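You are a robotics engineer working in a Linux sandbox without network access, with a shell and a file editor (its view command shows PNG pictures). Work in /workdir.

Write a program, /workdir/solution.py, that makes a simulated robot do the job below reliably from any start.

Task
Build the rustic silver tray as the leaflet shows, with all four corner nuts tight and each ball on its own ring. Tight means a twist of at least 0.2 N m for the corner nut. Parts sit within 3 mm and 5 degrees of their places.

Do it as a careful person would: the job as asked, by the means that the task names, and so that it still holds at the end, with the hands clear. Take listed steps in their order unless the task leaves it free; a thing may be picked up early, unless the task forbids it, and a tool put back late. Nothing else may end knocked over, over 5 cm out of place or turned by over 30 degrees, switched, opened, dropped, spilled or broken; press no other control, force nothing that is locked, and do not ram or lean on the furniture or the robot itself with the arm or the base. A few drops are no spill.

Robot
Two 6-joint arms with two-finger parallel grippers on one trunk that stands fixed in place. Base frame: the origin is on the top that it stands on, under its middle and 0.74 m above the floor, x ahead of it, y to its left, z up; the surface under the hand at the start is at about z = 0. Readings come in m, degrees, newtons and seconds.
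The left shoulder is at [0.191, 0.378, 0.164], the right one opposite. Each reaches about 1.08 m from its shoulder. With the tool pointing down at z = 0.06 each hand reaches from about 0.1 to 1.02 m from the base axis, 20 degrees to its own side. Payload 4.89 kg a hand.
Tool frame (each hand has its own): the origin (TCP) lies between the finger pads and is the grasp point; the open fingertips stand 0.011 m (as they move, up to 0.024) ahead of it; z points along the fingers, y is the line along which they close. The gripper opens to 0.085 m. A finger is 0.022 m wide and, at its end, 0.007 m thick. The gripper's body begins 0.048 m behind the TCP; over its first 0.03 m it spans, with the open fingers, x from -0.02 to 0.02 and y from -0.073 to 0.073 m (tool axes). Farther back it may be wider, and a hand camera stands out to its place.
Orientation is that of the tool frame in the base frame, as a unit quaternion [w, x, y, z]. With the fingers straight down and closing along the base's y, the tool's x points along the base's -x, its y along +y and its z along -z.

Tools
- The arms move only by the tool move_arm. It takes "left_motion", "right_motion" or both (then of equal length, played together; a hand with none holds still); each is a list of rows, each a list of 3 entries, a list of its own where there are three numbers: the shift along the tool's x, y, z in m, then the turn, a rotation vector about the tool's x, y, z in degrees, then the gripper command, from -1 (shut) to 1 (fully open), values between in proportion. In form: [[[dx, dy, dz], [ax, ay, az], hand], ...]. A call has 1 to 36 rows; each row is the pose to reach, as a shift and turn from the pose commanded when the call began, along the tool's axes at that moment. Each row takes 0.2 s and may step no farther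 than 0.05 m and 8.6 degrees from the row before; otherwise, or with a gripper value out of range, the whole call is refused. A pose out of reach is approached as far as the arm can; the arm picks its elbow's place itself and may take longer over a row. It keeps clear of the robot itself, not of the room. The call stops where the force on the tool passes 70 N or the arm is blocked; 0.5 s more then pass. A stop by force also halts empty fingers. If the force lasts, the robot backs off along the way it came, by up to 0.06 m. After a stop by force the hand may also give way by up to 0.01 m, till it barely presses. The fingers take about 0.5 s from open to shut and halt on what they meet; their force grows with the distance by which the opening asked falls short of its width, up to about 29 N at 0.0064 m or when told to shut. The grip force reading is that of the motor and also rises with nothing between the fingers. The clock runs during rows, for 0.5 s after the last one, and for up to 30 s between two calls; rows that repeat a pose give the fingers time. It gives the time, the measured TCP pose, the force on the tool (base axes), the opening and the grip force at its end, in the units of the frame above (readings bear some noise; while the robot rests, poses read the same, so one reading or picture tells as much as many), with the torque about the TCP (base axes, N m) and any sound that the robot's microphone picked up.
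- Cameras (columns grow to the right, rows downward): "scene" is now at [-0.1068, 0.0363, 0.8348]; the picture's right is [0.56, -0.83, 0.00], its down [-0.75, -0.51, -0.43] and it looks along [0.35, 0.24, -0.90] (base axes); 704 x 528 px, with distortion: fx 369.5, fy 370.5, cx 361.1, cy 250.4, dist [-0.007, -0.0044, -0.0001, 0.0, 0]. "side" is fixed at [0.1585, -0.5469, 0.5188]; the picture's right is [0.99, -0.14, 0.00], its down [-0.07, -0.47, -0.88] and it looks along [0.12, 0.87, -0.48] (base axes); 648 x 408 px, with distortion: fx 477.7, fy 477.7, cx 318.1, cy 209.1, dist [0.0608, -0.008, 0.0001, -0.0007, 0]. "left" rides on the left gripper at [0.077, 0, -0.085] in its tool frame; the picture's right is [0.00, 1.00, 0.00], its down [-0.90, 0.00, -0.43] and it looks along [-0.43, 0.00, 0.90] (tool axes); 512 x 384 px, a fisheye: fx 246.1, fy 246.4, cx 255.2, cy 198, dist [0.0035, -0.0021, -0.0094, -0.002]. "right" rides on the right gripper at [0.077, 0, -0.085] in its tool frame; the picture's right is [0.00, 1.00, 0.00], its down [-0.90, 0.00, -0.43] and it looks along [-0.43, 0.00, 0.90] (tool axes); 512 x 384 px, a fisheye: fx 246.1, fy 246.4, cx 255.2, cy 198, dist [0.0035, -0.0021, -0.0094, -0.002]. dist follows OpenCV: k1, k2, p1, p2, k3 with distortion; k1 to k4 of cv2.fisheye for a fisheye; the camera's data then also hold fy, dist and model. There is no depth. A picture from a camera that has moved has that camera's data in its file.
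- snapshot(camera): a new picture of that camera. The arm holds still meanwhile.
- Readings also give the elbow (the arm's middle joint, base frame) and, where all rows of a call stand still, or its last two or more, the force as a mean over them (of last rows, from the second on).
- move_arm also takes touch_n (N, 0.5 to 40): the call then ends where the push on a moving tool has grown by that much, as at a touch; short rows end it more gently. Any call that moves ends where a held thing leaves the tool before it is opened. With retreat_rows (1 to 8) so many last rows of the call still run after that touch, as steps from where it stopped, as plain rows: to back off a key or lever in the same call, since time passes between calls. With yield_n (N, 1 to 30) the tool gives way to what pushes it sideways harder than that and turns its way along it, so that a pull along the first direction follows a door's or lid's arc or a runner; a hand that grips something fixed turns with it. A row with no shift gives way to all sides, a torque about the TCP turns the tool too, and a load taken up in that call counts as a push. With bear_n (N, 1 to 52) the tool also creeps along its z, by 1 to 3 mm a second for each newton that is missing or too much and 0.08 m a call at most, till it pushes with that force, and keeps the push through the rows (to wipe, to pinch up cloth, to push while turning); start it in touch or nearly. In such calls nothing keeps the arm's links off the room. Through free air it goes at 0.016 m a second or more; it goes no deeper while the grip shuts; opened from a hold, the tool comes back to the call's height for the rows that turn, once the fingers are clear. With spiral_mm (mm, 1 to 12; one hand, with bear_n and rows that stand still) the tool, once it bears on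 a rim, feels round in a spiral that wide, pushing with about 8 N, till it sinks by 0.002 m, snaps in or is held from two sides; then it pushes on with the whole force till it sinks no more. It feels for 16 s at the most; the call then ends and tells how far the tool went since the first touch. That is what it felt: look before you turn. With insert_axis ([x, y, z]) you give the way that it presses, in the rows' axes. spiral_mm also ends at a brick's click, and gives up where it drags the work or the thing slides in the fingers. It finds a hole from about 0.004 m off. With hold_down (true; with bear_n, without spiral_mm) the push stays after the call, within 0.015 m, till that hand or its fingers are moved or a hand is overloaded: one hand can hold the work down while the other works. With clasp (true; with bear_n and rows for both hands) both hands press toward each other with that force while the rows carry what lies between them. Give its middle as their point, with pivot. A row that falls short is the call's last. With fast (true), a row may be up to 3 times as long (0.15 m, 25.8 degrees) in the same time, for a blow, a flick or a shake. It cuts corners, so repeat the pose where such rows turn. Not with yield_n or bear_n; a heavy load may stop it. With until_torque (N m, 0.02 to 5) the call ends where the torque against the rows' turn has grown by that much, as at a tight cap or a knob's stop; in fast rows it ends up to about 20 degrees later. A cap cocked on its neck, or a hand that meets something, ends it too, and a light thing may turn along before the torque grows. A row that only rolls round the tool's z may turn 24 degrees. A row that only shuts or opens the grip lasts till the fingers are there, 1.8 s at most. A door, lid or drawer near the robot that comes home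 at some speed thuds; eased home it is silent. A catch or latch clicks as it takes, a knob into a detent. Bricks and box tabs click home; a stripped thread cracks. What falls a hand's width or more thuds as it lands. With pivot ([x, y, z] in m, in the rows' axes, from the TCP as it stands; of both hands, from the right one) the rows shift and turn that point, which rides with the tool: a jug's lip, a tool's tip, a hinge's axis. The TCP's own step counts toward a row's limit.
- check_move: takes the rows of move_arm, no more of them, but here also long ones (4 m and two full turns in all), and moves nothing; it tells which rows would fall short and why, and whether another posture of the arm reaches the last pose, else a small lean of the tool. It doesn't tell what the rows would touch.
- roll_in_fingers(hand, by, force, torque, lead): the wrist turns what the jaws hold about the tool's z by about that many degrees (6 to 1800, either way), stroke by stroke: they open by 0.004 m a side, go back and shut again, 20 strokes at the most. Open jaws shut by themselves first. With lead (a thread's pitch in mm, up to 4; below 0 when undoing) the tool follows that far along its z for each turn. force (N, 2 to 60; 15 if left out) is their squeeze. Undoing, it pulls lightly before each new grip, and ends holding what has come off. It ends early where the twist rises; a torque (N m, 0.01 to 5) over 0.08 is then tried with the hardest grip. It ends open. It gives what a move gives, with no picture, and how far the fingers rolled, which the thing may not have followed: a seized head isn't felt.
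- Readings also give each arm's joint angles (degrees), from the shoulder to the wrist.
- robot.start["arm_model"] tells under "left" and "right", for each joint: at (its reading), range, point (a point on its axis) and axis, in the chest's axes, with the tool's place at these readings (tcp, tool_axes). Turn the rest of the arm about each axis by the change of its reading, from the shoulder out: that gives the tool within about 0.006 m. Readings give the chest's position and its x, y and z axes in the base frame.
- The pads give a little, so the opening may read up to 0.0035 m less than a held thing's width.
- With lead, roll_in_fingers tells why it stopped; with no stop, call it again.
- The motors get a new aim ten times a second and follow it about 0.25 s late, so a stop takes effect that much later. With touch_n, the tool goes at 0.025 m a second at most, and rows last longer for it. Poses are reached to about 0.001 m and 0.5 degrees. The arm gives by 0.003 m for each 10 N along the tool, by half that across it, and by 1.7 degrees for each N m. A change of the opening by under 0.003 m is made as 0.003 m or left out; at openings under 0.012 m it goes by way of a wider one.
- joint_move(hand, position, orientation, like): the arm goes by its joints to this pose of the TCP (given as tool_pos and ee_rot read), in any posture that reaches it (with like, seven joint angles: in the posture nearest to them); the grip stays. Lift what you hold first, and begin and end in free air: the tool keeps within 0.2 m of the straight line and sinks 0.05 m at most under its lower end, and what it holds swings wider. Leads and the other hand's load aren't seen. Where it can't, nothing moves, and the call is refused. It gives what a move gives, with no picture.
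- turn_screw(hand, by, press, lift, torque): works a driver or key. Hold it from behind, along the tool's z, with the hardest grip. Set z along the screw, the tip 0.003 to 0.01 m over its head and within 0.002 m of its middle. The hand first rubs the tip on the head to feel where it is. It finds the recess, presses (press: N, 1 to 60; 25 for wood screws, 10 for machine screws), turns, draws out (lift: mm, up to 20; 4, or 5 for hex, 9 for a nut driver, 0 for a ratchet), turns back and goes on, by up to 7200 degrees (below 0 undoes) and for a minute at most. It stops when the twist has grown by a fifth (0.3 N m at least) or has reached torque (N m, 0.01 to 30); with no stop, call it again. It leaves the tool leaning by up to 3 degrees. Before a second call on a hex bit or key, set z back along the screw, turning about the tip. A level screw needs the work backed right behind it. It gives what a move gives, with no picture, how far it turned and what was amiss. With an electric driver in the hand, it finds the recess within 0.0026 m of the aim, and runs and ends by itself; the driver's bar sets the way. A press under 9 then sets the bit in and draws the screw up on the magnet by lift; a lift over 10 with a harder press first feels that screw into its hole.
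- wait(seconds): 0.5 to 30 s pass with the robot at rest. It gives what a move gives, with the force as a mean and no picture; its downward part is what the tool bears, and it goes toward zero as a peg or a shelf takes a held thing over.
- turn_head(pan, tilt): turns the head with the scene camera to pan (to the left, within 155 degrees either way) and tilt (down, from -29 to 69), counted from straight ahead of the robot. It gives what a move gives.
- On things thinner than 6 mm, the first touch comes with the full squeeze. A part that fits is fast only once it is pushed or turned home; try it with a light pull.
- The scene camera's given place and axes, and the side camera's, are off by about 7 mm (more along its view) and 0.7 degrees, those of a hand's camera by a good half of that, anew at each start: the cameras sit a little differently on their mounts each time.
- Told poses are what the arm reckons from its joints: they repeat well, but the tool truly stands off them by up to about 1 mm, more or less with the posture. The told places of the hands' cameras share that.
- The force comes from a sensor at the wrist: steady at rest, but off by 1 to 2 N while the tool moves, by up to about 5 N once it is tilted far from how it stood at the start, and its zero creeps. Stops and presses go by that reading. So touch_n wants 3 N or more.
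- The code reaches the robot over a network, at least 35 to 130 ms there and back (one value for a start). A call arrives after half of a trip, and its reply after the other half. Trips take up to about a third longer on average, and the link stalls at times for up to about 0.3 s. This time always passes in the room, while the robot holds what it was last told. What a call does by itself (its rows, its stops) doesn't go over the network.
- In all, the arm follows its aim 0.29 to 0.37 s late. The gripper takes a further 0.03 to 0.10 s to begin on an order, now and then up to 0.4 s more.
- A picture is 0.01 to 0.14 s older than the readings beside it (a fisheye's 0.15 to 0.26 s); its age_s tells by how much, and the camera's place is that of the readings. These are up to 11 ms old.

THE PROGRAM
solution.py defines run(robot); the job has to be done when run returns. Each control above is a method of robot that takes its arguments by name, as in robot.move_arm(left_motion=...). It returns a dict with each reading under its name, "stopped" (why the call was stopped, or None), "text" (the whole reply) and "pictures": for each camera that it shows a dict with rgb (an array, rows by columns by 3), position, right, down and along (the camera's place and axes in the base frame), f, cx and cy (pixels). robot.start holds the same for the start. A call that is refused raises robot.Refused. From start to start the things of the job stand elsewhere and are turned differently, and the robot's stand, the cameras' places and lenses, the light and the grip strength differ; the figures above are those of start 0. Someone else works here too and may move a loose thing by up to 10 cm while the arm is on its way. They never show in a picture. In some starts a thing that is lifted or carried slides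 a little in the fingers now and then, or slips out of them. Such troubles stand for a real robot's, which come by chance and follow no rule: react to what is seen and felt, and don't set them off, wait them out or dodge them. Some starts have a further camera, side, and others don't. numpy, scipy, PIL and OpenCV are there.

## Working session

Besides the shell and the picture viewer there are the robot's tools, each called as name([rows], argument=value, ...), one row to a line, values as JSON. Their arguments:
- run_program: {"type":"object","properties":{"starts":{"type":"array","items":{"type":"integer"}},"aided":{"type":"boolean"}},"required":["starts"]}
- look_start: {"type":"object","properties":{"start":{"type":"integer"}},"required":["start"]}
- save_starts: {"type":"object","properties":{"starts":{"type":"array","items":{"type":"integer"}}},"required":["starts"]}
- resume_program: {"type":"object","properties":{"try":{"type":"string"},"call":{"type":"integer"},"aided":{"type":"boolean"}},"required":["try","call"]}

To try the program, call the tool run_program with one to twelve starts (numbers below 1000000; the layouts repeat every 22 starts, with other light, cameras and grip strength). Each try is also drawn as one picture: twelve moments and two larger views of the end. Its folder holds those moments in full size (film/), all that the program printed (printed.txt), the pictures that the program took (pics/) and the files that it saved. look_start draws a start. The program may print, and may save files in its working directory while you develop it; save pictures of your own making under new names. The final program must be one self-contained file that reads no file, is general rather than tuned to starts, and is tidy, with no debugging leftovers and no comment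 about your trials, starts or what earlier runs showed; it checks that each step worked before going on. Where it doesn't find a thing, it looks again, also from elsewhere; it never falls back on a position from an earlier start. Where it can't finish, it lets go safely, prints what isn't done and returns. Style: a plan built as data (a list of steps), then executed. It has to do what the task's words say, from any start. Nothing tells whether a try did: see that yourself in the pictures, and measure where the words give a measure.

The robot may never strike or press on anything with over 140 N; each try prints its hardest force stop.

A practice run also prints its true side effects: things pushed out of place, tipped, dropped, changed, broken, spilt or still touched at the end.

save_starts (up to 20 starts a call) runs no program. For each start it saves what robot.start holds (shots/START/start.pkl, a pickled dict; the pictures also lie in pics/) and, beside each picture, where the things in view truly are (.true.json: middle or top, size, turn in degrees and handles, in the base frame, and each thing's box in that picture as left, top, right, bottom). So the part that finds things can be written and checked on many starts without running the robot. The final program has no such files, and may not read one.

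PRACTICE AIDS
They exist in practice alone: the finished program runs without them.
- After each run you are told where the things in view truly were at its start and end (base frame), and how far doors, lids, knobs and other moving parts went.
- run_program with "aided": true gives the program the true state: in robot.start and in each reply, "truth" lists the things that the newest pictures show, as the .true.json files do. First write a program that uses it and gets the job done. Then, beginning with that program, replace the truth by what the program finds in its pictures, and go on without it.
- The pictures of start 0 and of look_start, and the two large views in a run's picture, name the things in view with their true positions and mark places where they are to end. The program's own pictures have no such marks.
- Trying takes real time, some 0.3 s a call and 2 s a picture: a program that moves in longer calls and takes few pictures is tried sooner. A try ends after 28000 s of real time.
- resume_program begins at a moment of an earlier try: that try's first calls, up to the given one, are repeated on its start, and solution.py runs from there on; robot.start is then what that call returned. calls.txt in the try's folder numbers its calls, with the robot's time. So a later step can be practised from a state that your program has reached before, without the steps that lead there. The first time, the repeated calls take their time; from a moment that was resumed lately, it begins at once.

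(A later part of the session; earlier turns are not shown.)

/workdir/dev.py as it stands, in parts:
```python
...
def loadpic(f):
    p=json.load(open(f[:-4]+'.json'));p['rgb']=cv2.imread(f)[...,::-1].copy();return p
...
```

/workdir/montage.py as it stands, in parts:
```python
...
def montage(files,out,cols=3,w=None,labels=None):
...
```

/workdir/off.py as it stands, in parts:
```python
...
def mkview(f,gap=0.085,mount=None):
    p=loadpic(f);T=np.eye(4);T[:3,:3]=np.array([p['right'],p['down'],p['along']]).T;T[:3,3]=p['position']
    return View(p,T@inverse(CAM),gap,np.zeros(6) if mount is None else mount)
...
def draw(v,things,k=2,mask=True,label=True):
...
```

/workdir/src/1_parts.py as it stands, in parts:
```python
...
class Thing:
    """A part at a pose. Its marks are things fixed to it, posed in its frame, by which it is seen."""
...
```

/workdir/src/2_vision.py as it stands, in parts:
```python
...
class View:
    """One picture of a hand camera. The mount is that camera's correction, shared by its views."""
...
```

```bash
cd /workdir && cat src/6_skills.py src/7_plan.py devrun.py build.py off.py
```

```text
# ---------------------------------------------------------------- handling the parts

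LINE_UP_HEIGHT = POST_TOP + 0.006
TOLERANCE = {'slat': 0.0004, 'nut': 0.0005, 'ring': 0.0006, 'ball': 0.002}
THREAD_PITCH, TIGHT_TORQUE = 0.00125, 0.3


class Builder(Bench):
    """The skills that the plan's steps call on."""

    def post_strain(self, floor):
        """The cost of reaching all four posts of a floor at this pose."""
        total = 0.0
        for post in POSTS:
            point = apply(floor, [*post, 0.086])
            costs = []
            for arm in self.arms:
                leeway = max(arm.leeway(shift(*point) @ turn(z=yaw) @ DOWN) for yaw in (100, 180, 260))
                far = np.linalg.norm(point[:2] - arm.base) > 0.6
                costs.append(far + 50 * max(0.0, (0.04 if far else 0.025) - leeway) + 100 * (leeway < 0.002))
            total += min(costs)
        return total

    def floor_spot(self):
        """The nearby pose on bare bench at which the floor's posts are easiest to reach."""
        free, start = self.free_map(), self.tray.pose
        least = min(0.006, margin(free, FLOOR, start) - 0.001)
        best = (self.post_strain(start) - 0.3, start)
        moves = itertools.product(np.arange(-0.04, 0.141, 0.01), np.arange(-0.1, 0.101, 0.01), range(-30, 31, 6))
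        for x, y, yaw in moves:
            way = [shift(x * share, y * share) @ start @ turn(z=yaw * share) for share in (1.0, 0.75, 0.5, 0.25)]
            room = margin(free, FLOOR, way[0])
            cost = 6 * np.hypot(x, y) + 0.005 * abs(yaw) + 40 * max(0.0, 0.026 - room)
            if room > 0.014 and cost < best[0] and all(margin(free, FLOOR, pose) >= least for pose in way[1:]):
                best = min(best, (cost + self.post_strain(way[0]), way[0]), key=lambda option: option[0])
        return best[1]

    def position_floor(self):
        """Slides the floor by a peg to where every post is within reach."""
        goal = self.floor_spot()
        if apart(goal, self.tray.pose) < 0.008 and self.post_strain(self.tray.pose) < 100:
            return
        obstacles, gap, options = self.obstacles(), PEG.width + 0.012, []
        for arm, peg, spin in itertools.product(self.arms, BARE_PEGS[1:3], spins(PEG)):
            grip = peg.pose @ spin @ shift(z=finger_reach(gap)) @ DOWN
            cost = sum(strain(arm, floor @ grip, gap, obstacles) for floor in (self.tray.pose, goal))
            options.append((cost + np.linalg.norm(goal[:2, 3] - arm.base) + 0.002 * abs(yaw_of(goal @ grip)), arm, grip))
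        cost, arm, grip = min(options, key=lambda option: option[0])
        if cost == np.inf:
            raise Trouble('no peg of the floor is within reach')
        self.use(arm).opening = gap
        expected = self.tray.pose
        arm.travel(arm.raised(expected @ grip, HOVER_HEIGHT))
        if not self.track([arm.look()]) or apart(self.tray.pose, expected) > 0.005:
            self.find_tray(arm)
            raise Trouble('the floor has moved')
        arm.settle(shift(z=0.012) @ self.tray.pose @ grip)
        arm.lower(shift(z=-0.004) @ self.tray.pose @ grip)
        arm.set_opening(0.0)
        gripped = abs(arm.gap - PEG.width) < 0.004
        if gripped:
            arm.play(line(arm.tool, shift(z=0.0005) @ goal @ inverse(self.tray.pose) @ arm.tool, 0.004), touch_n=15)
            self.tray = replace(self.tray, pose=goal)
        arm.set_opening(gap)
        arm.go(arm.raised(arm.tool, HOVER_HEIGHT))
        if not self.track([arm.look()]):
            self.find_tray(arm)
        if self.post_strain(self.tray.pose) >= 100:
            raise Trouble('the floor did not slide far enough' if gripped else 'the fingers missed the peg')

    def blindness(self, tool):
        """The cost of the pegs that the camera would not see from above this tool pose."""
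        x, y, _ = apply(inverse(tool) @ self.tray.pose, [peg.pose[:3, 3] for peg in BARE_PEGS]).T
        return 0.25 * np.sum((x < -0.06) | (x > 0.135) | (abs(y) > 0.2))

    def route_to_tray(self, thing, place):
        return best_route(self.arms, thing, self.tray.pose @ place, self.obstacles(thing, signs=True),
                          self.obstacles(thing), self.blindness)

    def free_spots(self, kind):
        """Poses on bare bench for a part to be set down, from the middle outward."""
        free, obstacles = self.free_map(), self.obstacles(signs=True)
        for y, x in itertools.product(sorted(np.arange(-0.5, 0.501, 0.025), key=abs), (0.32, 0.38, 0.26)):
            spot = shift(x, y)
            if margin(free, kind, spot) > 0.025 and obstacles.distance(apply(spot, corners(kind))) > 0.04 \
                    and apart(spot, self.tray.pose) > 0.2 + kind.length / 2:
                yield spot

    def choose(self, kind, place):
        """The best route for a loose part to the place, and None; failing that, one to a spot for the other arm, and that spot."""
        things = self.search(kind)
        routes = [route for route in (self.route_to_tray(thing, place) for thing in things) if route]
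        if routes:
            return min(routes, key=lambda route: route.cost - 2 * route.thing.score), None
        for spot in self.free_spots(kind):
            onward = self.route_to_tray(Thing(kind, spot), place)
            for thing in things if onward and onward.cost < 4 else []:
                route = best_route(self.arms, thing, spot, self.obstacles(thing, signs=True), self.obstacles(thing))
                if route:
                    return route, spot
        self.loose = [thing for thing in self.loose if thing.kind is not kind]
        raise Trouble(f'no arm can bring the {kind.name} to its place')

    def examine(self, route):
        """Looks at a route's thing from aside and from above. Returns whether it lies as the route expects."""
        arm, expected, tool = self.use(route.arm), route.thing, route.taking()
        arm.opening = opening_to_take(expected.kind) + 0.02
        above = arm.raised(tool, HOVER_HEIGHT)
        asides = [arm.raised(above @ shift(x, y), HOVER_HEIGHT) for x in (-0.05, 0.0) for y in (0.06, -0.06)]
        aside = max(asides, key=lambda pose: min(arm.leeway(pose), 0.005))
        arm.travel(aside)
        views = [arm.look()]
        arm.go(above)
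        views.append(arm.look())
        self.loose.remove(expected)
        middle = shift(z=expected.kind.height / 2)
        rolls = [middle @ turn(x=roll) @ inverse(middle) for roll in (0, -22, 22)] if expected.kind.shape == 'slat' else [np.eye(4)]
        spread = [0.005, 0.005, 0.005] + ([10, 6, 3] if expected.kind.shape == 'slat' else [0, 0, 0])
        thing = best_fit(expected, rolls, views, spread)
        if not (sure(thing) and all(view.has_colours(thing) for view in views)):
            self.note(views[-1], [expected.kind], expected.pose[:2, 3], 0.14)
            return False
        self.loose.append(thing)
        route.thing = thing
        change = untwist(inverse(expected.pose) @ thing.pose)
        return np.linalg.norm(change[:3]) < 0.006 and np.linalg.norm(change[3:]) < 5

    def grasp(self, route):
        """Takes a route's thing and lifts it."""
        arm, thing, tool = route.arm, route.thing, route.taking()
        arm.opening = opening_to_take(thing.kind)
        ready = shift(z=thing.kind.height + 0.008) @ tool
        arm.go(ready)
        arm.settle(ready, 0.0006, 0.5)
        if arm.lower(tool) and arm.tool[2, 3] > tool[2, 3] + 0.004:
            raise Trouble(f'the fingers met something on the way down to the {thing.kind.name}')
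        arm.set_opening(0.0)
        if abs(arm.gap - thing.kind.width) > 0.004:
            raise Trouble(f'the fingers missed the {thing.kind.name}')
        self.loose.remove(thing)
        arm.held = Thing(thing.kind, inverse(route.grip) @ shift(z=tool[2, 3] - arm.tool[2, 3]))
        arm.go(arm.raised(arm.tool, 0.11))
        self.inspect(arm)

    def inspect(self, arm):
        """Checks that the part is still held, and measures how it lies in the fingers. Returns the view past it."""
        kind = arm.held.kind
        if arm.gap < kind.width - 0.004:
            arm.held = None
            raise Trouble(f'the {kind.name} slipped out of the fingers')
        view = arm.look()
        spread = {'slat': [0.005, 0.001, 0.002, 0, 3, 1], 'ball': [0.003, 0.001, 0.003, 0, 0, 0]}.get(kind.shape, [0.002, 0.0005, 0.001, 0, 0, 0])
        thing = fit(arm.held.moved(view.tool), [view], spread)
        arm.held = thing.moved(inverse(view.tool))
        return view.without([thing])

    def line_up(self, arm, place):
        """Brings the held part over its place, just above the height of the posts, as the camera sees both."""
        kind = arm.held.kind

        def goal():
            return shift(z=LINE_UP_HEIGHT - place[2, 3]) @ self.tray.pose @ place @ inverse(arm.held.pose)

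        arm.travel(arm.raised(goal(), 0.17), 0.3 if kind is LONG_SLAT else 0.2)
        views = [self.inspect(arm)]
        if not self.track(views):
            views = [self.find_tray(arm)]
            arm.travel(arm.raised(goal(), 0.17))
        for _ in range(5):
            if arm.leeway(goal()) < -0.005:
                raise Trouble(f'the place of the {kind.name} is out of reach')
            arm.settle(goal(), TOLERANCE[kind.shape], 0.12 if kind.shape == 'slat' else 0.5)
            if not self.track(views + [self.inspect(arm)]):
                raise Trouble('the tray has moved')
            if misfit(arm.held.moved(arm.tool), self.tray.pose @ place) < TOLERANCE[kind.shape]:
                break

    def let_go(self, arm):
        """Opens the fingers and rises. Returns the part as it was left."""
        thing = arm.held.moved(arm.tool)
        arm.set_opening(opening_to_leave(thing.kind))
        arm.held = None
        arm.go(arm.raised(arm.tool, HOVER_HEIGHT + 0.02))
        return thing

    def set_down(self, arm, spot):
        """Leaves the held part on the bench."""
        tool = spot @ inverse(arm.held.pose)
        arm.travel(shift(z=0.03) @ tool, 0.3 if arm.held.kind is LONG_SLAT else 0.2)
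        arm.lower(shift(z=-0.004) @ tool)
        self.loose.append(replace(self.let_go(arm), score=0.9))

    def bring(self, kind, place):
        """Gets a part of the kind lined up over the place. Returns the arm that holds it, and the place as turned for it."""
        for _ in range(8):
            route, spot = self.choose(kind, place)
            if self.examine(route):
                self.grasp(route)
                if spot is None:
                    self.line_up(route.arm, place @ route.leave_spin)
                    return route.arm, place @ route.leave_spin
                self.set_down(route.arm, spot @ route.leave_spin)
        raise Trouble(f'the {kind.name} is never where it was last seen')

    def press_home(self, arm, place):
        """Lowers the held part to its place till it touches. Returns how far above the place it stopped."""
        def above():
            return (arm.tool @ arm.held.pose)[2, 3] - (self.tray.pose @ place)[2, 3]

        arm.lower(shift(z=-above() - 0.003) @ arm.tool)
        return above()

    def confirm(self, arm, kind, place):
        """Checks by sight that a part sits at its place, and notes it as built in or as loose."""
        view = arm.look()
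        expected = Thing(kind, self.tray.pose @ place)
        if not self.track([view.without([expected])]):
            view = self.find_tray(arm)
            expected = Thing(kind, self.tray.pose @ place)
        thing = fit(expected, [view], lying_spread(kind))
        if thing.score < 0.3 or misfit(thing, expected.pose) > 0.003:
            raise Trouble(f'the {kind.name} does not sit at its place')
        self.mount(expected)

    def stack(self, kind, place):
        """Slips a slat or a handle over two posts."""
        arm, place = self.bring(kind, place)
        for _ in range(4):
            if self.press_home(arm, place) < 0.003:
                self.let_go(arm)
                return self.confirm(arm, kind, place)
            arm.go(arm.raised(arm.tool, 0.12))
            self.line_up(arm, place)
        raise Trouble(f'the {kind.name} does not go over the posts')

    def seat(self, kind, place):
        """Sets a ring round its peg, or a ball on its ring."""
        arm, place = self.bring(kind, place)
        ready = shift(z=place[2, 3] + 0.012 - LINE_UP_HEIGHT) @ arm.tool
        arm.go(ready)
        arm.settle(ready, TOLERANCE[kind.shape], 0.5)
        self.press_home(arm, place)
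        self.let_go(arm)
        self.confirm(arm, kind, place)

    def fasten(self, kind, place):
        raise NotImplementedError

    def recover(self):
        """Puts down whatever is held and lifts both hands clear."""
        for arm in self.arms:
            if arm.held is None and arm.tool[2, 3] < 0.13:
                arm.set_opening(max(arm.opening, arm.gap + 0.008))
            arm.go(arm.raised(arm.tool, max(HOVER_HEIGHT, arm.tool[2, 3])))


def misfit(thing, place):
    """How far, on the level, a part's holes (or its middle) are from where they belong."""
    points = [(*hole, 0) for hole in holes(thing.kind)] if thing.kind.shape == 'slat' else [(0, 0, 0)]
    return np.linalg.norm((apply(thing.pose, points) - apply(place, points))[:, :2], axis=1).max()


# ---------------------------------------------------------------- the plan

@dataclass
class Step:
    """One step of the job: a skill of the builder, with the kind of part and its place on the floor."""
    title: str
    skill: str
    arguments: tuple = ()


def make_plan():
    plan = [Step('find the parts', 'survey'), Step('lay the floor within reach', 'position_floor')]
    x, y = POSTS[0]
    for layer, kind in enumerate([LONG_SLAT, SHORT_SLAT, LONG_SLAT, HANDLE], 1):
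        for count, side in enumerate((1, -1), 1):
            place = shift(0, side * y) if kind is LONG_SLAT else shift(side * x) @ turn(z=90)
            plan.append(Step(f'layer {layer}: {kind.name} {count}', 'stack', (kind, shift(z=layer * FLOOR.height) @ place)))
    for count, post in enumerate(POSTS, 1):
        plan.append(Step(f'cap nut {count}', 'fasten', (NUT, shift(*post, 5 * FLOOR.height))))
    for count, peg in enumerate(PEGS, 1):
        plan.append(Step(f'ring {count}', 'seat', (RING, shift(*peg, FLOOR.height))))
    for kind, peg in zip([WHITE_BALL, LARGE_BALL, SMALL_BALL, GOLD_BALL], PEGS):
        radius = kind.width / 2
        sunk = radius - np.sqrt(radius ** 2 - RING_BORE ** 2)
        plan.append(Step(kind.name, 'seat', (kind, shift(*peg, FLOOR.height + RING.height - sunk))))
    return plan


ATTEMPTS = 4


def carry_out(builder, step):
    """Tries a step a few times. Returns whether it was done."""
    for _ in range(ATTEMPTS):
        try:
            getattr(builder, step.skill)(*step.arguments)
            print('done:', step.title)
            return True
        except Trouble as trouble:
            print(f'{step.title}: {trouble}')
            builder.recover()
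    return False


def run(robot):
    builder, plan = Builder(robot), make_plan()
    for index, step in enumerate(plan):
        if not carry_out(builder, step):
            print('not done:', '; '.join(left.title for left in plan[index:]))
            return
    print('the tray is built')
"""dev wrapper: tracing, state snapshots for resume"""
import sys,pickle,glob,time,traceback,os
import prog as P
from prog import *
np.set_printoptions(precision=2,suppress=True,linewidth=200)
class Proxy:
    def __init__(s,r): s.r=r;s.n=0;s.start=r.start;s.Refused=r.Refused
    def __getattr__(s,k):
        if k.startswith('__'): raise AttributeError(k)
        f=getattr(s.r,k)
        def g(*a,**kw):
            s.n+=1;return f(*a,**kw)
        return g
    def __getstate__(s): return {'n':s.n}
LOG=[];RB=[None];FITS=[]
def log(*a): LOG.append(f'[{RB[0].n}] '+' '.join(map(str,a)))
def ps(p): return f"({p[0,3]*1e3:.1f},{p[1,3]*1e3:.1f},{p[2,3]*1e3:.1f} y{yaw_of(p):.2f} t{tilt_of(p):.1f})"
def tw(p): return untwist(p)*[1e3,1e3,1e3,1,1,1]
def wrapm(cls,name,fn):
    old=getattr(cls,name)
    def new(self,*a,**k):
        r=old(self,*a,**k);fn(self,r,*a,**k);return r
    setattr(cls,name,new)
def looked(s,v): v.call=RB[0].n
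wrapm(Arm,'look',looked)
_fit=P.fit
def fit2(thing,views,spread,*a,**k):
    r=_fit(thing,views,spread,*a,**k)
    if sys._getframe(1).f_code.co_name!='detect':
        for v in views: FITS.append((v.call,v.mount.copy(),v.tool,np.packbits(v.clear),r.kind.name,r.pose,r.score,[(m.kind.name,m.pose) for m in r.marks],sys._getframe(1).f_code.co_name))
    return r
P.fit=fit2
wrapm(Bench,'survey',lambda s,r:log('survey back %.3f'%s.back,ps(s.tray.pose),'\n'+'\n'.join(f'   {k.name}: '+' '.join(f'{ps(t.pose)}{t.score:.2f}' for t in s.loose if t.kind is k) for k in KIT)))
wrapm(Bench,'calibrate',lambda s,r,a:log('calib',a.hand,a.mount*[1e3,1e3,1e3,1,1,1],ps(s.tray.pose),'%.2f'%s.tray.score))
wrapm(Bench,'track',lambda s,r,v,*a:log('  track',r,len(v),ps(s.tray.pose),'%.2f'%s.tray.score))
wrapm(Bench,'note',lambda s,r,v,k,*a:len(k)==1 and log('  note',[(t.kind.name,ps(t.pose),round(t.score,2)) for t in r]))
wrapm(Builder,'floor_spot',lambda s,r:log('spot',ps(r),'strain %.2f -> %.2f'%(s.post_strain(s.tray.pose),s.post_strain(r))))
wrapm(Builder,'choose',lambda s,r,k,p:log('choose',k.name,r[0].arm.hand,'cost %.2f'%r[0].cost,ps(r[0].thing.pose),'tool',ps(r[0].taking()),'->',ps(s.tray.pose@p@r[0].leave_spin@r[0].grip) if r[1] is None else 'RELAY '+ps(r[1])))
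wrapm(Builder,'examine',lambda s,r,ro:log('  examine',r,ps(ro.thing.pose),'%.2f'%ro.thing.score))
wrapm(Builder,'inspect',lambda s,r,a:log('  held',tw(a.held.pose@turn(x=180)),'%.2f'%a.held.score,'gap',a.gap))
wrapm(Builder,'press_home',lambda s,r,a,p:log('  pressed %.1f'%(r*1e3),a.force,a.readings['stopped'],'misfit %.2f'%(1e3*_mis(a.held.moved(a.tool),s.tray.pose@p))))
wrapm(Arm,'lower',lambda s,r,g,*a:r and log('  touch',ps(s.tool),'dz %.1f'%(1e3*(s.tool[2,3]-g[2,3]))))
_mis=P.misfit
def mis(t,p):
    r=_mis(t,p);log('  misfit %.2f'%(r*1e3),sys._getframe(1).f_code.co_name,'%.2f'%t.score,tw(inverse(p)@t.pose));return r
P.misfit=mis
KINDS={k.name:k for k in vars(P).values() if isinstance(k,Kind)}
P.Kind.__reduce__=lambda k:(kind_named,(k.name,))
def kind_named(n): return KINDS[n]
def go(robot,resume=None,stop=None,hook=None):
    rb=RB[0]=Proxy(robot);plan=make_plan();first=0
    P.print=lambda *a:(log('##',*a),(a[0]!='done:') and print(rb.n,*a))
    if resume:
        first=resume[1];b=pickle.load(open(glob.glob(f'/workdir/runs/{resume[0]}*/state{first}.pkl')[0],'rb'));rb.n=b.arms[0].robot.n
        for a in b.arms: a.robot=rb
        for v in b.overviews: v.tones=v.tones.astype(np.float32)
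        b.arms[0].readings.update({k:v for k,v in robot.start.items() if k in b.arms[0].readings})
    else: b=Builder(rb)
    t0=time.time()
    try:
        if hook: hook(b)
        for i,st in list(enumerate(plan))[first:stop]:
            log('== step',i,st.title,'clock',b.arms[0].readings['clock'],'real %.0f'%(time.time()-t0))
            if not carry_out(b,st): print('FAILED at',i,st.title);break
            b.arms[0].readings.pop('pictures',None)
            for v in b.overviews: v.tones=v.tones.astype(np.float32)
            keep=[(v.image,v.tones,v.lens) for v in b.overviews]
            for v in b.overviews: v.image=None;v.tones=v.tones.astype(np.float16);v.lens={k:x for k,x in v.lens.items() if k!='rgb'}
            if os.environ.get('NOSTATE') is None and i>0: pickle.dump(b,open(f'state{i+1}.pkl','wb'))
            for v,k in zip(b.overviews,keep): v.image,v.tones,v.lens=k
    except Exception: print(traceback.format_exc()[-1500:])
    finally:
        print('real %.0f'%(time.time()-t0));open('log.txt','w').write('\n'.join(LOG));pickle.dump(FITS,open('fits.pkl','wb'))
import glob,sys
txt=''.join(open(f).read() for f in sorted(glob.glob('/workdir/src/[0-9]_*.py')))
open('/workdir/prog.py','w').write(txt)
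if len(sys.argv)>1: open('/workdir/solution.py','w').write(txt)
"""offline helpers"""
import json,glob,cv2,numpy as np
from prog import *
import prog as P
from dev import loadpic
from montage import montage
np.set_printoptions(precision=2,suppress=True,linewidth=200)
c,s=np.cos(np.radians(25.57)),np.sin(np.radians(25.57))
CAM=np.eye(4);CAM[:3,:3]=np.array([[0,1,0],[-c,0,-s],[-s,0,c]]).T;CAM[:3,3]=[.077,0,-.085]
def mkview(f,gap=0.085,mount=None):
    p=loadpic(f);T=np.eye(4);T[:3,:3]=np.array([p['right'],p['down'],p['along']]).T;T[:3,3]=p['position']
    return View(p,T@inverse(CAM),gap,np.zeros(6) if mount is None else mount)
def pics(run): return [f for f in sorted(glob.glob(f'runs/{run}/pics/*.png'),key=lambda f:int(f.split('/')[-1].split('_')[0])) if '/000_' not in f]
def draw(v,things,k=2,mask=True,label=True):
    im=cv2.resize(v.lens['rgb'][...,::-1],None,fx=k,fy=k,interpolation=cv2.INTER_CUBIC)
    if mask:
        cs,_=cv2.findContours(cv2.resize(v.clear,None,fx=k,fy=k,interpolation=0),cv2.RETR_LIST,cv2.CHAIN_APPROX_SIMPLE);cv2.drawContours(im,cs,-1,(255,128,0),1)
    for t in things:
        for p,_,_ in v.outline(t):
            for u in (v.project(apply(t.pose,p))+.5)*k-.5: cv2.circle(im,(int(round(u[0])),int(round(u[1]))),1 if k>2 else 0,(0,0,255),-1)
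        u=v.project(t.pose[:3,3])*k
        if label: cv2.putText(im,f'{t.kind.name[:5]} {t.score:.2f}',(int(u[0])-25,int(u[1])),0,0.4,(0,255,0),1)
    return im
ALL=[FLOOR,LONG_SLAT,SHORT_SLAT,HANDLE,NUT,RING,WHITE_BALL,LARGE_BALL,SMALL_BALL,GOLD_BALL]
```

```bash
cd /workdir && ls runs/013_start16 && head -c 9000 runs/013_start16/log.txt
```

```text
calls.txt
film
film.png
fits.pkl
log.txt
pics
printed.txt
solution.py
state2.pkl
[0] == step 0 find the parts clock 0.0 real 0
[26] calib right [-2.43 -1.84 -4.01 -0.14  0.01  0.08] (299.5,356.5,0.0 y10.10 t0.0) 0.90
[35] calib left [0.79 4.14 5.32 0.19 0.01 0.  ] (299.9,357.1,0.0 y9.91 t0.0) 0.93
[35] survey back 0.470 (299.9,357.1,0.0 y9.91 t0.0) 
   long slat: (317.8,530.5,9.1 y-0.16 t0.1)0.94 (317.8,576.4,8.4 y0.02 t0.3)0.93 (317.9,668.7,9.2 y-0.12 t0.1)0.92 (318.0,622.5,9.2 y-0.08 t0.0)0.91
   short slat: (303.1,714.6,8.3 y-0.03 t0.3)0.94 (297.2,789.3,5.5 y12.36 t0.7)0.81
   handle: (302.4,83.1,8.2 y-0.20 t0.2)0.75 (303.3,132.3,9.2 y-0.04 t0.2)0.73
   cap nut: (401.8,31.3,7.4 y-0.00 t0.0)0.63 (353.8,27.7,7.6 y-0.00 t0.0)0.58 (178.4,37.9,7.6 y-0.00 t0.0)0.49 (262.9,17.9,7.4 y-0.00 t0.0)0.48
   ring: (372.4,-28.6,7.7 y-0.00 t0.0)0.79 (445.7,-29.2,7.3 y-0.00 t0.0)0.74 (226.2,-28.8,6.9 y-0.00 t0.0)0.74 (299.5,-28.6,7.3 y-0.00 t0.0)0.71
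   white ball: (207.6,-92.5,9.3 y-0.00 t0.0)0.96
   large silver ball: (281.3,-94.7,7.1 y-0.00 t0.0)0.90
   small silver ball: (365.8,-125.2,6.6 y-0.00 t0.0)0.80
   gold ball: (429.1,-89.8,6.6 y-0.00 t0.0)0.92
[35] ## done: find the parts
[35] == step 1 lay the floor within reach clock 108.5 real 70
[35] spot (339.9,277.1,0.0 y-2.09 t0.0) strain 106.03 -> 1.85
[37]   track True 1 (300.1,357.0,0.1 y9.83 t0.0) 0.94
[42]   touch (322.9,382.6,34.8 y9.52 t0.1) dz 3.4
[47]   track True 1 (339.2,278.6,0.2 y-1.76 t0.0) 0.94
[47] ## done: lay the floor within reach
[47] == step 2 layer 1: long slat 1 clock 161.3 real 90
[47] choose long slat left cost 1.05 (317.9,668.7,9.2 y-0.12 t0.1) tool (287.9,668.7,36.9 y-0.12 t0.1) -> (311.5,354.5,40.0 y-1.76 t0.0)
[51]   examine True (318.2,668.8,8.5 y-0.13 t0.5) 0.96
[60]   held [-30.5    1.16  27.13  -0.    -0.22   0.34] 0.94 gap 0.0221
[62]   held [-30.32   0.9   28.07   0.    -0.26   0.21] 0.70 gap 0.0221
[62]   track True 1 (338.8,278.7,0.3 y-1.68 t0.0) 0.94
[67]   held [-30.45   1.21  28.46  -0.    -0.12   0.28] 0.78 gap 0.0221
[67]   track True 2 (339.0,278.6,0.4 y-1.68 t0.0) 0.93
[67]   misfit 0.64 line_up 0.78 [ 0.5  -0.37 64.59  0.01 -0.22  0.02]
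[69]   held [-29.99   1.1   29.19  -0.     0.17   0.23] 0.76 gap 0.0221
[69]   track True 2 (338.8,278.6,0.3 y-1.68 t0.0) 0.94
[69]   misfit 0.53 line_up 0.76 [ 0.22  0.33 64.39  0.   -0.4   0.07]
[74]   held [-30.2    1.3   29.4   -0.     0.37   0.15] 0.78 gap 0.0221
[74]   track True 2 (338.9,278.7,0.4 y-1.69 t0.0) 0.93
[74]   misfit 0.18 line_up 0.78 [ 0.09 -0.01 64.3  -0.24  0.09 -0.07]
[75]   touch (311.0,353.2,87.6 y-1.60 t0.5) dz 49.0
[75]   pressed 46.0 [-0.2 -0.4  0. ] stopped in row 7 (left hand): the force on the tool changed by as much as was asked; the commanded pose now lies on the row's line, as far along as the tool got misfit 0.41
[78]   held [-30.15   1.29  29.9   -0.     0.85   0.14] 0.72 gap 0.0221
[78]   track True 1 (339.1,278.7,0.4 y-1.69 t0.0) 0.93
[83]   held [-30.31   1.38  30.12  -0.     0.73   0.15] 0.76 gap 0.0221
[83]   track True 2 (339.0,278.7,0.5 y-1.70 t0.0) 0.93
[83]   misfit 0.77 line_up 0.76 [-0.28  0.32 64.47  0.33 -0.04 -0.18]
[88]   held [-30.06   1.11  30.31  -0.     0.91   0.08] 0.76 gap 0.0221
[88]   track True 2 (339.1,278.7,0.6 y-1.68 t0.0) 0.93
[88]   misfit 0.96 line_up 0.76 [ 0.15  0.21 64.48  0.33 -0.22  0.34]
[93]   held [-29.96   1.23  30.41  -0.     0.97   0.13] 0.76 gap 0.0221
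[93]   track True 2 (339.0,278.7,0.6 y-1.68 t0.0) 0.93
[93]   misfit 0.73 line_up 0.76 [-0.16 -0.57 65.08 -0.24 -0.29  0.07]
[98]   held [-30.     1.25  30.58  -0.     1.11   0.07] 0.76 gap 0.0221
[98]   track True 2 (339.1,278.7,0.5 y-1.68 t0.0) 0.93
[98]   misfit 0.11 line_up 0.76 [-0.01 -0.09 64.92 -0.13 -0.08  0.01]
[99]   touch (311.1,353.4,87.8 y-1.49 t0.8) dz 48.2
[99]   pressed 45.1 [-0.5 -0.3  0.8] stopped in row 7 (left hand): the force on the tool changed by as much as was asked; the commanded pose now lies on the row's line, as far along as the tool got misfit 0.59
[102]   held [-30.23   1.12  30.63  -0.     1.6    0.14] 0.70 gap 0.0221
[102]   track True 1 (339.0,278.5,0.3 y-1.72 t0.0) 0.94
[107]   held [-30.24   1.28  30.79  -0.     1.48   0.15] 0.73 gap 0.0221
[107]   track True 2 (339.2,278.6,0.2 y-1.75 t0.0) 0.92
[107]   misfit 0.63 line_up 0.73 [ 0.38 -0.25 64.8   0.09 -0.1  -0.11]
[112]   held [-30.14   1.21  31.05  -0.     1.83   0.06] 0.75 gap 0.0221
[112]   track True 2 (339.1,278.5,0.4 y-1.71 t0.0) 0.94
[112]   misfit 0.89 line_up 0.75 [-0.01  0.78 63.95 -0.03 -0.23  0.05]
[117]   held [-29.98   1.51  31.19  -0.     1.79   0.08] 0.74 gap 0.0221
[117]   track True 2 (339.0,278.6,0.5 y-1.73 t0.0) 0.94
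[117]   misfit 1.04 line_up 0.74 [ 0.6  -0.19 64.76 -0.15 -0.07 -0.3 ]
[122]   held [-30.03   1.53  31.27  -0.     1.83   0.01] 0.74 gap 0.0221
[122]   track True 2 (339.1,278.6,0.5 y-1.72 t0.0) 0.93
[122]   misfit 0.32 line_up 0.74 [-0.18  0.23 65.07  0.08  0.24 -0.02]
[123]   touch (310.7,353.1,87.4 y-1.72 t1.8) dz 47.8
[123]   pressed 44.6 [0.9 0.  2.2] stopped in row 8 (left hand): the force on the tool changed by as much as was asked; the commanded pose now lies on the row's line, as far along as the tool got misfit 0.46
[126]   held [-29.88   1.16  31.25  -0.     2.78   0.09] 0.69 gap 0.0221
[126]   track True 1 (339.1,278.6,0.4 y-1.73 t0.0) 0.93
[131]   held [-29.84   1.36  31.38  -0.     2.68   0.04] 0.74 gap 0.0221
[131]   track True 2 (339.2,278.7,0.5 y-1.76 t0.0) 0.93
[131]   misfit 0.89 line_up 0.74 [-0.56 -0.21 64.91 -0.05 -0.27 -0.22]
[136]   held [-29.81   1.21  31.51  -0.01   2.87  -0.  ] 0.74 gap 0.0221
[136]   track True 2 (339.1,278.6,0.7 y-1.75 t0.0) 0.93
[136]   misfit 0.84 line_up 0.74 [ 0.3  -0.45 65.34 -0.04 -0.23  0.15]
[141]   held [-29.94   1.42  31.56  -0.01   2.61  -0.01] 0.72 gap 0.0221
[141]   track True 2 (339.2,278.6,0.5 y-1.74 t0.0) 0.93
[141]   misfit 1.06 line_up 0.72 [-0.04 -0.64 64.94 -0.16 -0.09 -0.2 ]
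[146]   held [-29.89   1.23  31.72  -0.     2.64   0.03] 0.71 gap 0.0221
[146]   track True 2 (339.2,278.6,0.5 y-1.75 t0.0) 0.93
[146]   misfit 1.05 line_up 0.71 [ 0.31 -0.49 65.44  0.29  0.23 -0.23]
[151]   held [-29.69   1.51  31.72  -0.01   2.94   0.  ] 0.73 gap 0.0221
[151]   track True 2 (339.1,278.6,0.5 y-1.74 t0.0) 0.93
[151]   misfit 0.44 line_up 0.73 [ 0.15  0.38 64.57  0.07 -0.42  0.01]
[152]   touch (310.1,352.9,88.3 y-1.72 t2.4) dz 48.4
[152]   pressed 45.3 [0.  0.1 0.4] stopped in row 7 (left hand): the force on the tool changed by as much as was asked; the commanded pose now lies on the row's line, as far along as the tool got misfit 0.30
[155]   held [-29.98   1.32  31.98  -0.     3.19   0.02] 0.69 gap 0.0221
[155]   track True 1 (339.2,278.7,0.3 y-1.76 t0.0) 0.94
[160]   held [-29.78   1.34  32.05  -0.     2.94   0.06] 0.71 gap 0.0221
[160]   track True 2 (339.2,278.7,0.4 y-1.75 t0.0) 0.94
[160]   misfit 0.63 line_up 0.71 [-0.18  0.28 65.1   0.17  0.27 -0.15]
[165]   held [-29.83   1.57  31.76  -0.     2.93   0.08] 0.72 gap 0.0221
[165]   track True 2 (339.2,278.8,0.4 y-1.76 t0.0) 0.93
[165]   misfit 1.34 line_up 0.72 [-0.18  1.   65.79  0.06  0.4  -0.15]
[170]   held [-29.85   1.42  31.87  -0.01   2.94  -0.06] 0.72 gap 0.0221
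[170]   track True 2 (339.2,278.7,0.4 y-1.74 t0.0) 0.93
[170]   misfit 0.65 line_up 0.72 [ 0.15 -0.3  64.95  0.18 -0.19 -0.15]
[175]   held [-29.77   1.43  31.88  -0.01   2.9   -0.07] 0.72 gap 0.0221
[175]   track True 2 (339.2,278.7,0.5 y-1.75 t0.0) 0.93
[175]   misfit 0.76 line_up 0.72 [-0.23  0.45 65.26  0.06 -0.15 -0.13]
[180]   held [-29.81   1.37  31.97  -0.     2.88   0.02] 0.71 gap 0.0221
[180]   track True 2 (339.3,278.7,0.4 y-1.76 t0.0) 0.93
[180]   misfit 1.49 line_up 0.71 [-0.56 -0.92 64.96  0.06 -0.12 -0.21]
[180] ## layer 1: long slat 1: the long slat does not go over the posts
[182] choose long slat left cost 1.04 (318.0,622.5,9.2 y-0.08 t0.0) tool (288.0,622.5,37.0 y-0.08 t0.0) -> (311.6,354.6,40.2 y-1.76 t0.0)
[186]   examine True (318.3,622.9,8.7 y-0.16 t0.1) 0.96
[191]   held [-29.27   0.86  27.85  -0.    -0.16   0.03] 0.95 gap 0.0221
[193]   held [-29.05   0.96  28.92  -0.    -0.06   0.08] 0.73 gap 0.0221
[193]   track True 1 (339.0,278.5,0.3 y-1.72 t0.0) 0.94
[198]   held [-29.05   1.28  29.13  -0.     0.25  -0.  ] 0.79 gap 0.0221
[198]   track True 2 (339.2,278.5,0.5 y-1.74 t0.0) 0.93
[198]   misfit 0.36 line_up 0.79 [ 0.12 -0.28 64.38 -0.11 -0.48  0.02]
[199]   touch (312.6,353.3,52.4 y-1.60 t0.2) dz 13.7
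[199]   pressed 10.7 [-0.4  0.5  2.9] stopped in row 16 (left hand): the force on the tool changed by as much as was asked; the commanded pose now lies on the row's line, as far along as the tool got misfit 0.67
[202]   held [-29.3    1.38  29.62  -0.     0.3    0.04] 0.73 gap 0.0221
[202]   track True 1 (339.3,278.6,0.5 y-1.72 t0.0) 0.94
[207]   held [-29.09   1.26  29.97  -0.     0.43  -0.01] 0.77 gap 0.0221
[207]   track True 2 (339.3,278.6,0.6 y-1.73 t0.0) 0.94
[207]   misfit 0.53 line_up 0.77 [ 0.51  0.09 64.9   0.12 -0.54  0.02]
[212]   held [-29.11   1.43  30.29  -0.     0.64  -0.02] 0.77 gap 0.0221
[212]   track True 2 (339.3,278.7,0.5 y-1.73 t
```

```bash
cd /workdir && tail -c +9000 runs/013_start16/log.txt | grep -v "track True" | cut -c1-170 | head -90; ls runs/013_start16/pics | head -30; cat show.py montage.py dev.py | head -80
```

```text
t0.0) 0.93
[212]   misfit 0.62 line_up 0.77 [ 0.06  0.44 65.26 -0.24 -0.08 -0.08]
[217]   held [-29.08   1.6   30.62  -0.     0.81  -0.05] 0.77 gap 0.0221
[217]   misfit 0.63 line_up 0.77 [ 0.51  0.22 64.82 -0.01 -0.24  0.07]
[222]   held [-29.05   1.5   31.05  -0.     0.81  -0.02] 0.76 gap 0.0221
[222]   misfit 1.26 line_up 0.76 [-0.77  0.59 65.48 -0.02  0.1  -0.19]
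[227]   held [-28.93   1.43  31.38  -0.     0.91   0.01] 0.77 gap 0.0221
[227]   misfit 0.89 line_up 0.77 [-0.04  0.37 64.57 -0.24 -0.11  0.24]
[228]   touch (312.6,353.3,88.4 y-1.49 t0.5) dz 48.1
[228]   pressed 44.9 [-0.6 -0.2  1.5] stopped in row 7 (left hand): the force on the tool changed by as much as was asked; the commanded pose now lies on the row's line, 
[231]   held [-28.86   1.51  31.64   0.     1.62   0.15] 0.73 gap 0.0221
[236]   held [-28.67   1.42  31.96  -0.     1.69  -0.05] 0.74 gap 0.0221
[236]   misfit 0.84 line_up 0.74 [-0.    0.46 64.66 -0.02 -0.2   0.18]
[239]   held [-28.89   1.76  32.05  -0.     1.65  -0.01] 0.74 gap 0.0221
[239]   misfit 0.30 line_up 0.74 [ 0.08 -0.18 65.09 -0.03  0.07 -0.05]
[240]   touch (312.4,353.6,88.3 y-1.72 t1.4) dz 47.8
[240]   pressed 44.6 [-0.7 -0.5  3.4] stopped in row 8 (left hand): the force on the tool changed by as much as was asked; the commanded pose now lies on the row's line, 
[243]   held [-28.61   1.56  32.09  -0.     2.53   0.03] 0.72 gap 0.0221
[248]   held [-28.55   1.29  32.32  -0.     2.55   0.04] 0.73 gap 0.0221
[248]   misfit 0.70 line_up 0.73 [ 0.52 -0.44 64.83 -0.26 -0.26  0.01]
[253]   held [-28.49   1.39  32.54  -0.     2.64   0.01] 0.74 gap 0.0221
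[253]   misfit 1.07 line_up 0.74 [ 0.44 -0.65 64.77 -0.15 -0.36  0.15]
[258]   held [-28.67   1.61  32.59  -0.     2.74   0.03] 0.73 gap 0.0221
[258]   misfit 0.88 line_up 0.73 [ 0.08  0.45 65.22 -0.16 -0.33 -0.19]
[263]   held [-28.74   1.56  32.62  -0.     2.76   0.06] 0.73 gap 0.0221
[263]   misfit 0.54 line_up 0.73 [ 0.29  0.2  64.92  0.07  0.11  0.12]
[268]   held [-28.6    1.48  32.63   0.     2.72   0.11] 0.74 gap 0.0221
[268]   misfit 0.79 line_up 0.74 [-0.2   0.17 65.16 -0.16  0.14 -0.28]
[269]   touch (311.6,353.4,84.7 y-1.94 t2.9) dz 44.1
[269]   pressed 41.1 [ 0.2 -0.2  0.2] stopped in row 8 (left hand): the force on the tool changed by as much as was asked; the commanded pose now lies on the row's line, 
[272]   held [-28.74   1.35  32.91  -0.     2.65   0.04] 0.73 gap 0.0221
[277]   held [-28.61   1.35  32.97  -0.     2.71  -0.07] 0.74 gap 0.0221
[277]   misfit 1.48 line_up 0.74 [-0.48 -0.17 64.36  0.08 -0.07  0.56]
[282]   held [-28.65   1.46  32.97  -0.     2.76  -0.06] 0.72 gap 0.0221
[282]   misfit 0.25 line_up 0.72 [ 0.21 -0.07 65.89 -0.16 -0.13 -0.03]
[282] ## layer 1: long slat 1: the long slat does not go over the posts
[284] choose long slat left cost 1.15 (317.8,576.4,8.4 y0.02 t0.3) tool (287.7,576.4,36.0 y0.02 t0.3) -> (311.7,354.5,40.3 y-1.74 t0.0)
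[288]   examine True (318.3,577.0,8.8 y-0.09 t0.5) 0.94
[297]   held [-30.23   1.05  27.69  -0.    -0.49   0.12] 0.91 gap 0.0221
[299]   held [-30.58   1.21  28.24   0.    -0.35   0.08] 0.71 gap 0.0221
[304]   held [-30.38   1.13  28.6   -0.    -0.36   0.09] 0.77 gap 0.0221
[304]   misfit 1.34 line_up 0.77 [ 0.34  0.21 65.24 -0.11  0.13 -0.5 ]
[309]   held [-30.19   1.15  28.72   0.    -0.14  -0.02] 0.78 gap 0.0221
[309]   misfit 0.37 line_up 0.78 [-0.03 -0.   64.27  0.01 -0.32 -0.17]
[310]   touch (311.7,353.3,88.3 y-1.83 t0.3) dz 49.7
[310]   pressed 46.8 [-0.1 -0.2  1.5] stopped in row 7 (left hand): the force on the tool changed by as much as was asked; the commanded pose now lies on the row's line, 
[313]   held [-30.66   1.44  29.02   0.    -0.29  -0.01] 0.71 gap 0.0221
[318]   held [-30.33   1.4   29.49   0.    -0.07  -0.08] 0.77 gap 0.0221
[318]   misfit 0.59 line_up 0.77 [ 0.05  0.33 64.65 -0.22 -0.39 -0.12]
[323]   held [-30.26   1.29  30.03   0.     0.13   0.02] 0.78 gap 0.0221
[323]   misfit 0.83 line_up 0.78 [ 0.39 -0.44 64.26 -0.   -0.02  0.13]
[328]   held [-30.32   1.42  30.26   0.     0.1    0.13] 0.76 gap 0.0221
[328]   misfit 0.89 line_up 0.76 [ 0.58 -0.25 64.52 -0.23 -0.22 -0.2 ]
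[333]   held [-30.26   1.37  30.62  -0.     0.49  -0.12] 0.77 gap 0.0221
[333]   misfit 0.65 line_up 0.77 [-0.31  0.41 64.43 -0.   -0.49 -0.08]
[338]   held [-30.05   1.25  30.93   0.     0.58  -0.05] 0.78 gap 0.0221
[338]   misfit 0.99 line_up 0.78 [ 0.19 -0.77 64.9  -0.12 -0.24  0.09]
[339]   touch (311.4,354.2,64.3 y-1.72 t0.2) dz 24.0
[339]   pressed 20.9 [ 0.1 -0.4  1.4] stopped in row 13 (left hand): the force on the tool changed by as much as was asked; the commanded pose now lies on the row's line,
[342]   held [-30.13   1.41  31.14   0.     0.85  -0.03] 0.72 gap 0.0221
[347]   held [-30.26   1.69  31.4    0.     0.91  -0.08] 0.76 gap 0.0221
[347]   misfit 0.53 line_up 0.76 [ 0.04 -0.23 64.74 -0.13  0.12  0.14]
[352]   held [-30.08   1.59  31.52  -0.     1.14  -0.17] 0.75 gap 0.0221
[352]   misfit 0.60 line_up 0.75 [ 0.25  0.32 64.65 -0.01 -0.22  0.1 ]
[357]   held [-29.99   1.7   31.6    0.     1.15  -0.08] 0.73 gap 0.0221
[357]   misfit 0.74 line_up 0.73 [ 0.05  0.66 65.41  0.1   0.11  0.04]
[362]   held [-29.97   1.52  31.69   0.     1.13  -0.13] 0.74 gap 0.0221
[362]   misfit 0.89 line_up 0.74 [-0.82  0.25 65.13  0.21  0.13 -0.05]
[367]   held [-30.16   1.55  31.81  -0.     1.07  -0.14] 0.75 gap 0.0221
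[367]   misfit 0.66 line_up 0.75 [ 0.34 -0.49 64.94 -0.13  0.08 -0.04]
[368]   touch (310.5,353.0,63.9 y-1.83 t0.9) dz 23.2
[368]   pressed 20.1 [-0.2 -0.5  2.5] stopped in row 14 (left hand): the force on the tool changed by as much as was asked; the commanded pose now lies on the row's line,
[371]   held [-29.97   1.36  32.05   0.     1.76  -0.12] 0.71 gap 0.0221
[376]   held [-29.98   1.39  31.9    0.     1.96  -0.1 ] 0.74 gap 0.0221
[376]   misfit 0.73 line_up 0.74 [ 0.02  0.34 64.74  0.09 -0.24 -0.18]
[381]   held [-29.96   1.22  31.91   0.     1.96  -0.08] 0.74 gap 0.0221
[381]   misfit 1.01 line_up 0.74 [-0.09  0.42 64.24 -0.14  0.33  0.27]
[386]   held [-30.24   1.35  31.99   0.     1.86   0.03] 0.73 gap 0.0221
[386]   misfit 0.91 line_up 0.73 [ 0.1  -0.59 65.68  0.08  0.09 -0.15]
[391]   held [-29.59   1.66  31.86   0.     1.93  -0.01] 0.74 gap 0.0221
[391]   misfit 0.98 line_up 0.74 [ 0.13  0.51 65.22  0.09  0.02  0.21]
[396]   held [-29.93   1.57  31.92   0.     1.74   0.02] 0.72 gap 0.0221
[396]   misfit 1.14 line_up 0.72 [-0.25  0.24 65.18  0.1  -0.02  0.4 ]
[397]   touch (311.2,353.2,87.9 y-1.38 t1.6) dz 47.5
[397]   pressed 44.4 [0.3 0.  2. ] stopped in row 8 (left hand): the force on the tool changed by as much as was asked; the commanded pose now lies on the row's line, as 
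[400]   held [-29.99   1.44  31.87   0.     2.32   0.01] 0.70 gap 0.0221
[405]   held [-29.87   1.66  31.87   0.     2.39  -0.13] 0.72 gap 0.0221
[405]   misfit 0.71 line_up 0.72 [-0.57  0.1  64.93 -0.04  0.13 -0.15]
[410]   held [-29.65   1.49  32.09   0.     2.29  -0.07] 0.72 gap 0.0221
[410]   misfit 0.52 line_up 0.72 [ 0.17 -0.46 64.67  0.08 -0.11  0.02]
000_left.json
000_left.png
000_right.json
000_right.png
000_scene.json
000_scene.png
000_side.json
000_side.png
006_left.json
006_left.png
008_left.json
008_left.png
011_left.json
011_left.png
013_left.json
013_left.png
019_right.json
019_right.png
021_right.json
021_right.png
024_right.json
024_right.png
026_right.json
026_right.png
029_right.json
029_right.png
031_right.json
031_right.png
034_right.json
034_right.png
import sys,glob,cv2
from montage import montage
run=sorted(glob.glob(f'runs/{sys.argv[1]}*'))[0]
fs=[f for f in sorted(glob.glob(run+'/pics/*.png'),key=lambda f:int(f.split('/')[-1].split('_')[0])) if '/000_' not in f]
sel=eval(sys.argv[2]) if len(sys.argv)>2 else range(len(fs))
cols=int(sys.argv[3]) if len(sys.argv)>3 else 4
w=int(sys.argv[4]) if len(sys.argv)>4 else 400
print(len(fs))
fs=[fs[i] for i in sel if -len(fs)<=i<len(fs)]
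montage([cv2.imread(f) for f in fs],'v/m1.png',cols,w,[f.split('/')[-1] for f in fs])
import sys,cv2,numpy as np
def montage(files,out,cols=3,w=None,labels=None):
    ims=[cv2.imread(f) if isinstance(f,str) else f for f in files]
    if w: ims=[cv2.resize(i,(w,int(i.shape[0]*w/i.shape[1])),interpolation=cv2.INTER_AREA if w<i.shape[1] else cv2.INTER_CUBIC) for i in ims]
    H=max(i.shape[0] for i in ims);W=max(i.shape[1] for i in ims)
    rows=(len(ims)+cols-1)//cols
    M=np.zeros((rows*H,cols*W,3),np.uint8)
    for k,i in enumerate(ims):
        M[k//cols*H:k//cols*H+i.shape[0],k%cols*W:k%cols*W+i.shape[1]]=i
        t=labels[k] if labels else (files[k][-30:] if isinstance(files[k],str) else str(k))
        cv2.putText(M,t,(k%cols*W+4,k//cols*H+14),0,0.45,(0,255,255),1)
    cv2.imwrite(out,M)
if __name__=='__main__':
    montage(sys.argv[4:],sys.argv[1],int(sys.argv[2]),int(sys.argv[3]) or None)
import numpy as np, cv2, pickle, json
from scipy.spatial.transform import Rotation as Rot
def rays(p,uv):
    uv=np.asarray(uv,float).reshape(-1,1,2)
    K=np.array([[p['f'],0,p['cx']],[0,p.get('fy',p['f']),p['cy']],[0,0,1.]])
    d=np.array(p.get('dist',[0]*5),float)
    n=(cv2.fisheye.undistortPoints(uv,K,d) if p.get('model')=='fisheye' else cv2.undistortPoints(uv,K,d)).reshape(-1,2)
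    R=np.array([p['right'],p['down'],p['along']],float)
    v=np.c_[n,np.ones(len(n))]@R
    return v/np.linalg.norm(v,axis=1,keepdims=True)
def onplane(p,uv,z):
    v=rays(p,uv);o=np.array(p['position'])
    return o+v*((z-o[2])/v[:,2])[:,None]
def tri(obs):
    A=np.zeros((3,3));b=np.zeros(3)
    for p,uv in obs:
        v=rays(p,uv)[0];M=np.eye(3)-np.outer(v,v);A+=M;b+=M@np.array(p['position'])
    return np.linalg.solve(A,b)
def project(p,P):
    P=np.asarray(P,float);sh=P.shape[:-1];P=P.reshape(-1,3)
    R=np.array([p['right'],p['down'],p['along']],float)
    c=(P-np.array(p['position']))@R.T
    d=np.array(p['dist'],float)
    if p['model']=='fisheye':
        r=np.hypot(c[:,0],c[:,1])+1e-12;t=np.arctan2(r,c[:,2]);t2=t*t
        s=t*(1+t2*(d[0]+t2*(d[1]+t2*(d[2]+t2*d[3]))))/r
        x,y=c[:,0]*s,c[:,1]*s
    else:
        a,b=c[:,0]/c[:,2],c[:,1]/c[:,2];r2=a*a+b*b
        s=1+r2*(d[0]+r2*(d[1]+r2*d[4]))
        x=a*s+2*d[2]*a*b+d[3]*(r2+2*a*a);y=b*s+d[2]*(r2+2*b*b)+2*d[3]*a*b
    return np.stack([p['f']*x+p['cx'],p['fy']*y+p['cy']],-1).reshape(sh+(2,))
def loadpic(f):
    p=json.load(open(f[:-4]+'.json'));p['rgb']=cv2.imread(f)[...,::-1].copy();return p
def ortho(p,x0,x1,y0,y1,z,res):
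    X,Y=np.meshgrid(np.arange(x1,x0,-res),np.arange(y1,y0,-res),indexing='ij')
    uv=project(p,np.stack([X,Y,np.full_like(X,z)],-1)).astype(np.float32)
    return cv2.remap(p['rgb'],uv[...,0],uv[...,1],cv2.INTER_CUBIC)
def quat2R(q): return Rot.from_quat([q[1],q[2],q[3],q[0]]).as_matrix()
DOWN=np.diag([-1.,1,-1])
def down(yaw=0,pitch=0): return Rot.from_euler('z',yaw,degrees=True).as_matrix()@Rot.from_euler('y',-pitch,degrees=True).as_matrix()@DOWN
class Bot:
    def __init__(s,robot): s.r=robot;s.last=robot.start;s.g={'left':1,'right':1}
    def pose(s,h): return np.array(s.last[h+'_tool_pos']),quat2R(s.last[h+'_ee_rot'])
    def go(s,h,p,R=None,g=None,step=0.04,astep=8,**kw):
        p0,R0=s.pose(h)
        if R is None:R=R0
        if g is not None:s.g[h]=g
        d=R0.T@(np.array(p)-p0);rv=Rot.from_matrix(R0.T@R).as_rotvec(degrees=True)
        n=int(max(1,np.ceil(np.linalg.norm(d)/step),np.ceil(np.linalg.norm(rv)/astep)))
        rows=[[list(d*k/n),list(rv*k/n),s.g[h]] for k in range(1,n+1)]
        s.last=s.r.move_arm(**{h+'_motion':rows},**kw)
        return s.last
BASE={'left':np.array([0.06,0.42]),'right':np.array([0.06,-0.42])}
def wrap(a): return (a+180)%360-180
def yawof(R): return np.degrees(np.arctan2(-R[0,1],R[1,1]))
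```

```bash
cd /workdir && cat > vf.py <<'EOF'
"""vf.py RUN "[calls]" cols width [crop x0,y0,x1,y1] [raw] : draws the logged fits"""
import sys,pickle
from off import *
import devrun
run=sorted(glob.glob(f'runs/{sys.argv[1]}*'))[0]
F=pickle.load(open(run+'/fits.pkl','rb'))
def picfile(run,call):
    fs=glob.glob(f'{run}/pics/{call:03d}_left.png')+glob.glob(f'{run}/pics/{call:03d}_right.png')
    return fs[0]
def load(run,F,call):
    fs=[f for f in F if f[0]==call]
    p=loadpic(picfile(run,call))
    if not fs: return mkview(picfile(run,call)),[]
    v=View(p,fs[-1][2],0.022,fs[-1][1]);v.clear=np.unpackbits(fs[-1][3])[:v.clear.size].reshape(v.clear.shape)
    K=devrun.KINDS
    th={}
    for f in fs: th.setdefault((f[4],f[8]),Thing(K[f[4]],f[5],f[6],tuple(Thing(K[n],q) for n,q in f[7])))
    return v,list(th.values())
if __name__=='__main__':
    calls=eval(sys.argv[2]);cols=int(sys.argv[3]);w=int(sys.argv[4])
    crop=eval(sys.argv[5]) if len(sys.argv)>5 else None
    ims=[]
    for c in calls:
        v,th=load(run,F,c);k=4 if crop else 2
        im=draw(v,th if len(sys.argv)<7 else [],k,mask=len(sys.argv)<7)
        if crop: im=im[crop[1]*k:crop[3]*k,crop[0]*k:crop[2]*k]
        ims.append(im)
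    montage(ims,'v/m1.png',cols,w,[str(c) for c in calls])
EOF
python3 vf.py 013 "[60,62,74,146]" 2 768
```

```text
Traceback (most recent call last):
  File "/workdir/vf.py", line 24, in <module>
    v,th=load(run,F,c);k=4 if crop else 2
         ~~~~^^^^^^^^^
  File "/workdir/vf.py", line 12, in load
    p=loadpic(picfile(run,call))
              ~~~~~~~^^^^^^^^^^
  File "/workdir/vf.py", line 9, in picfile
    return fs[0]
           ~~^^^
IndexError: list index out of range
```

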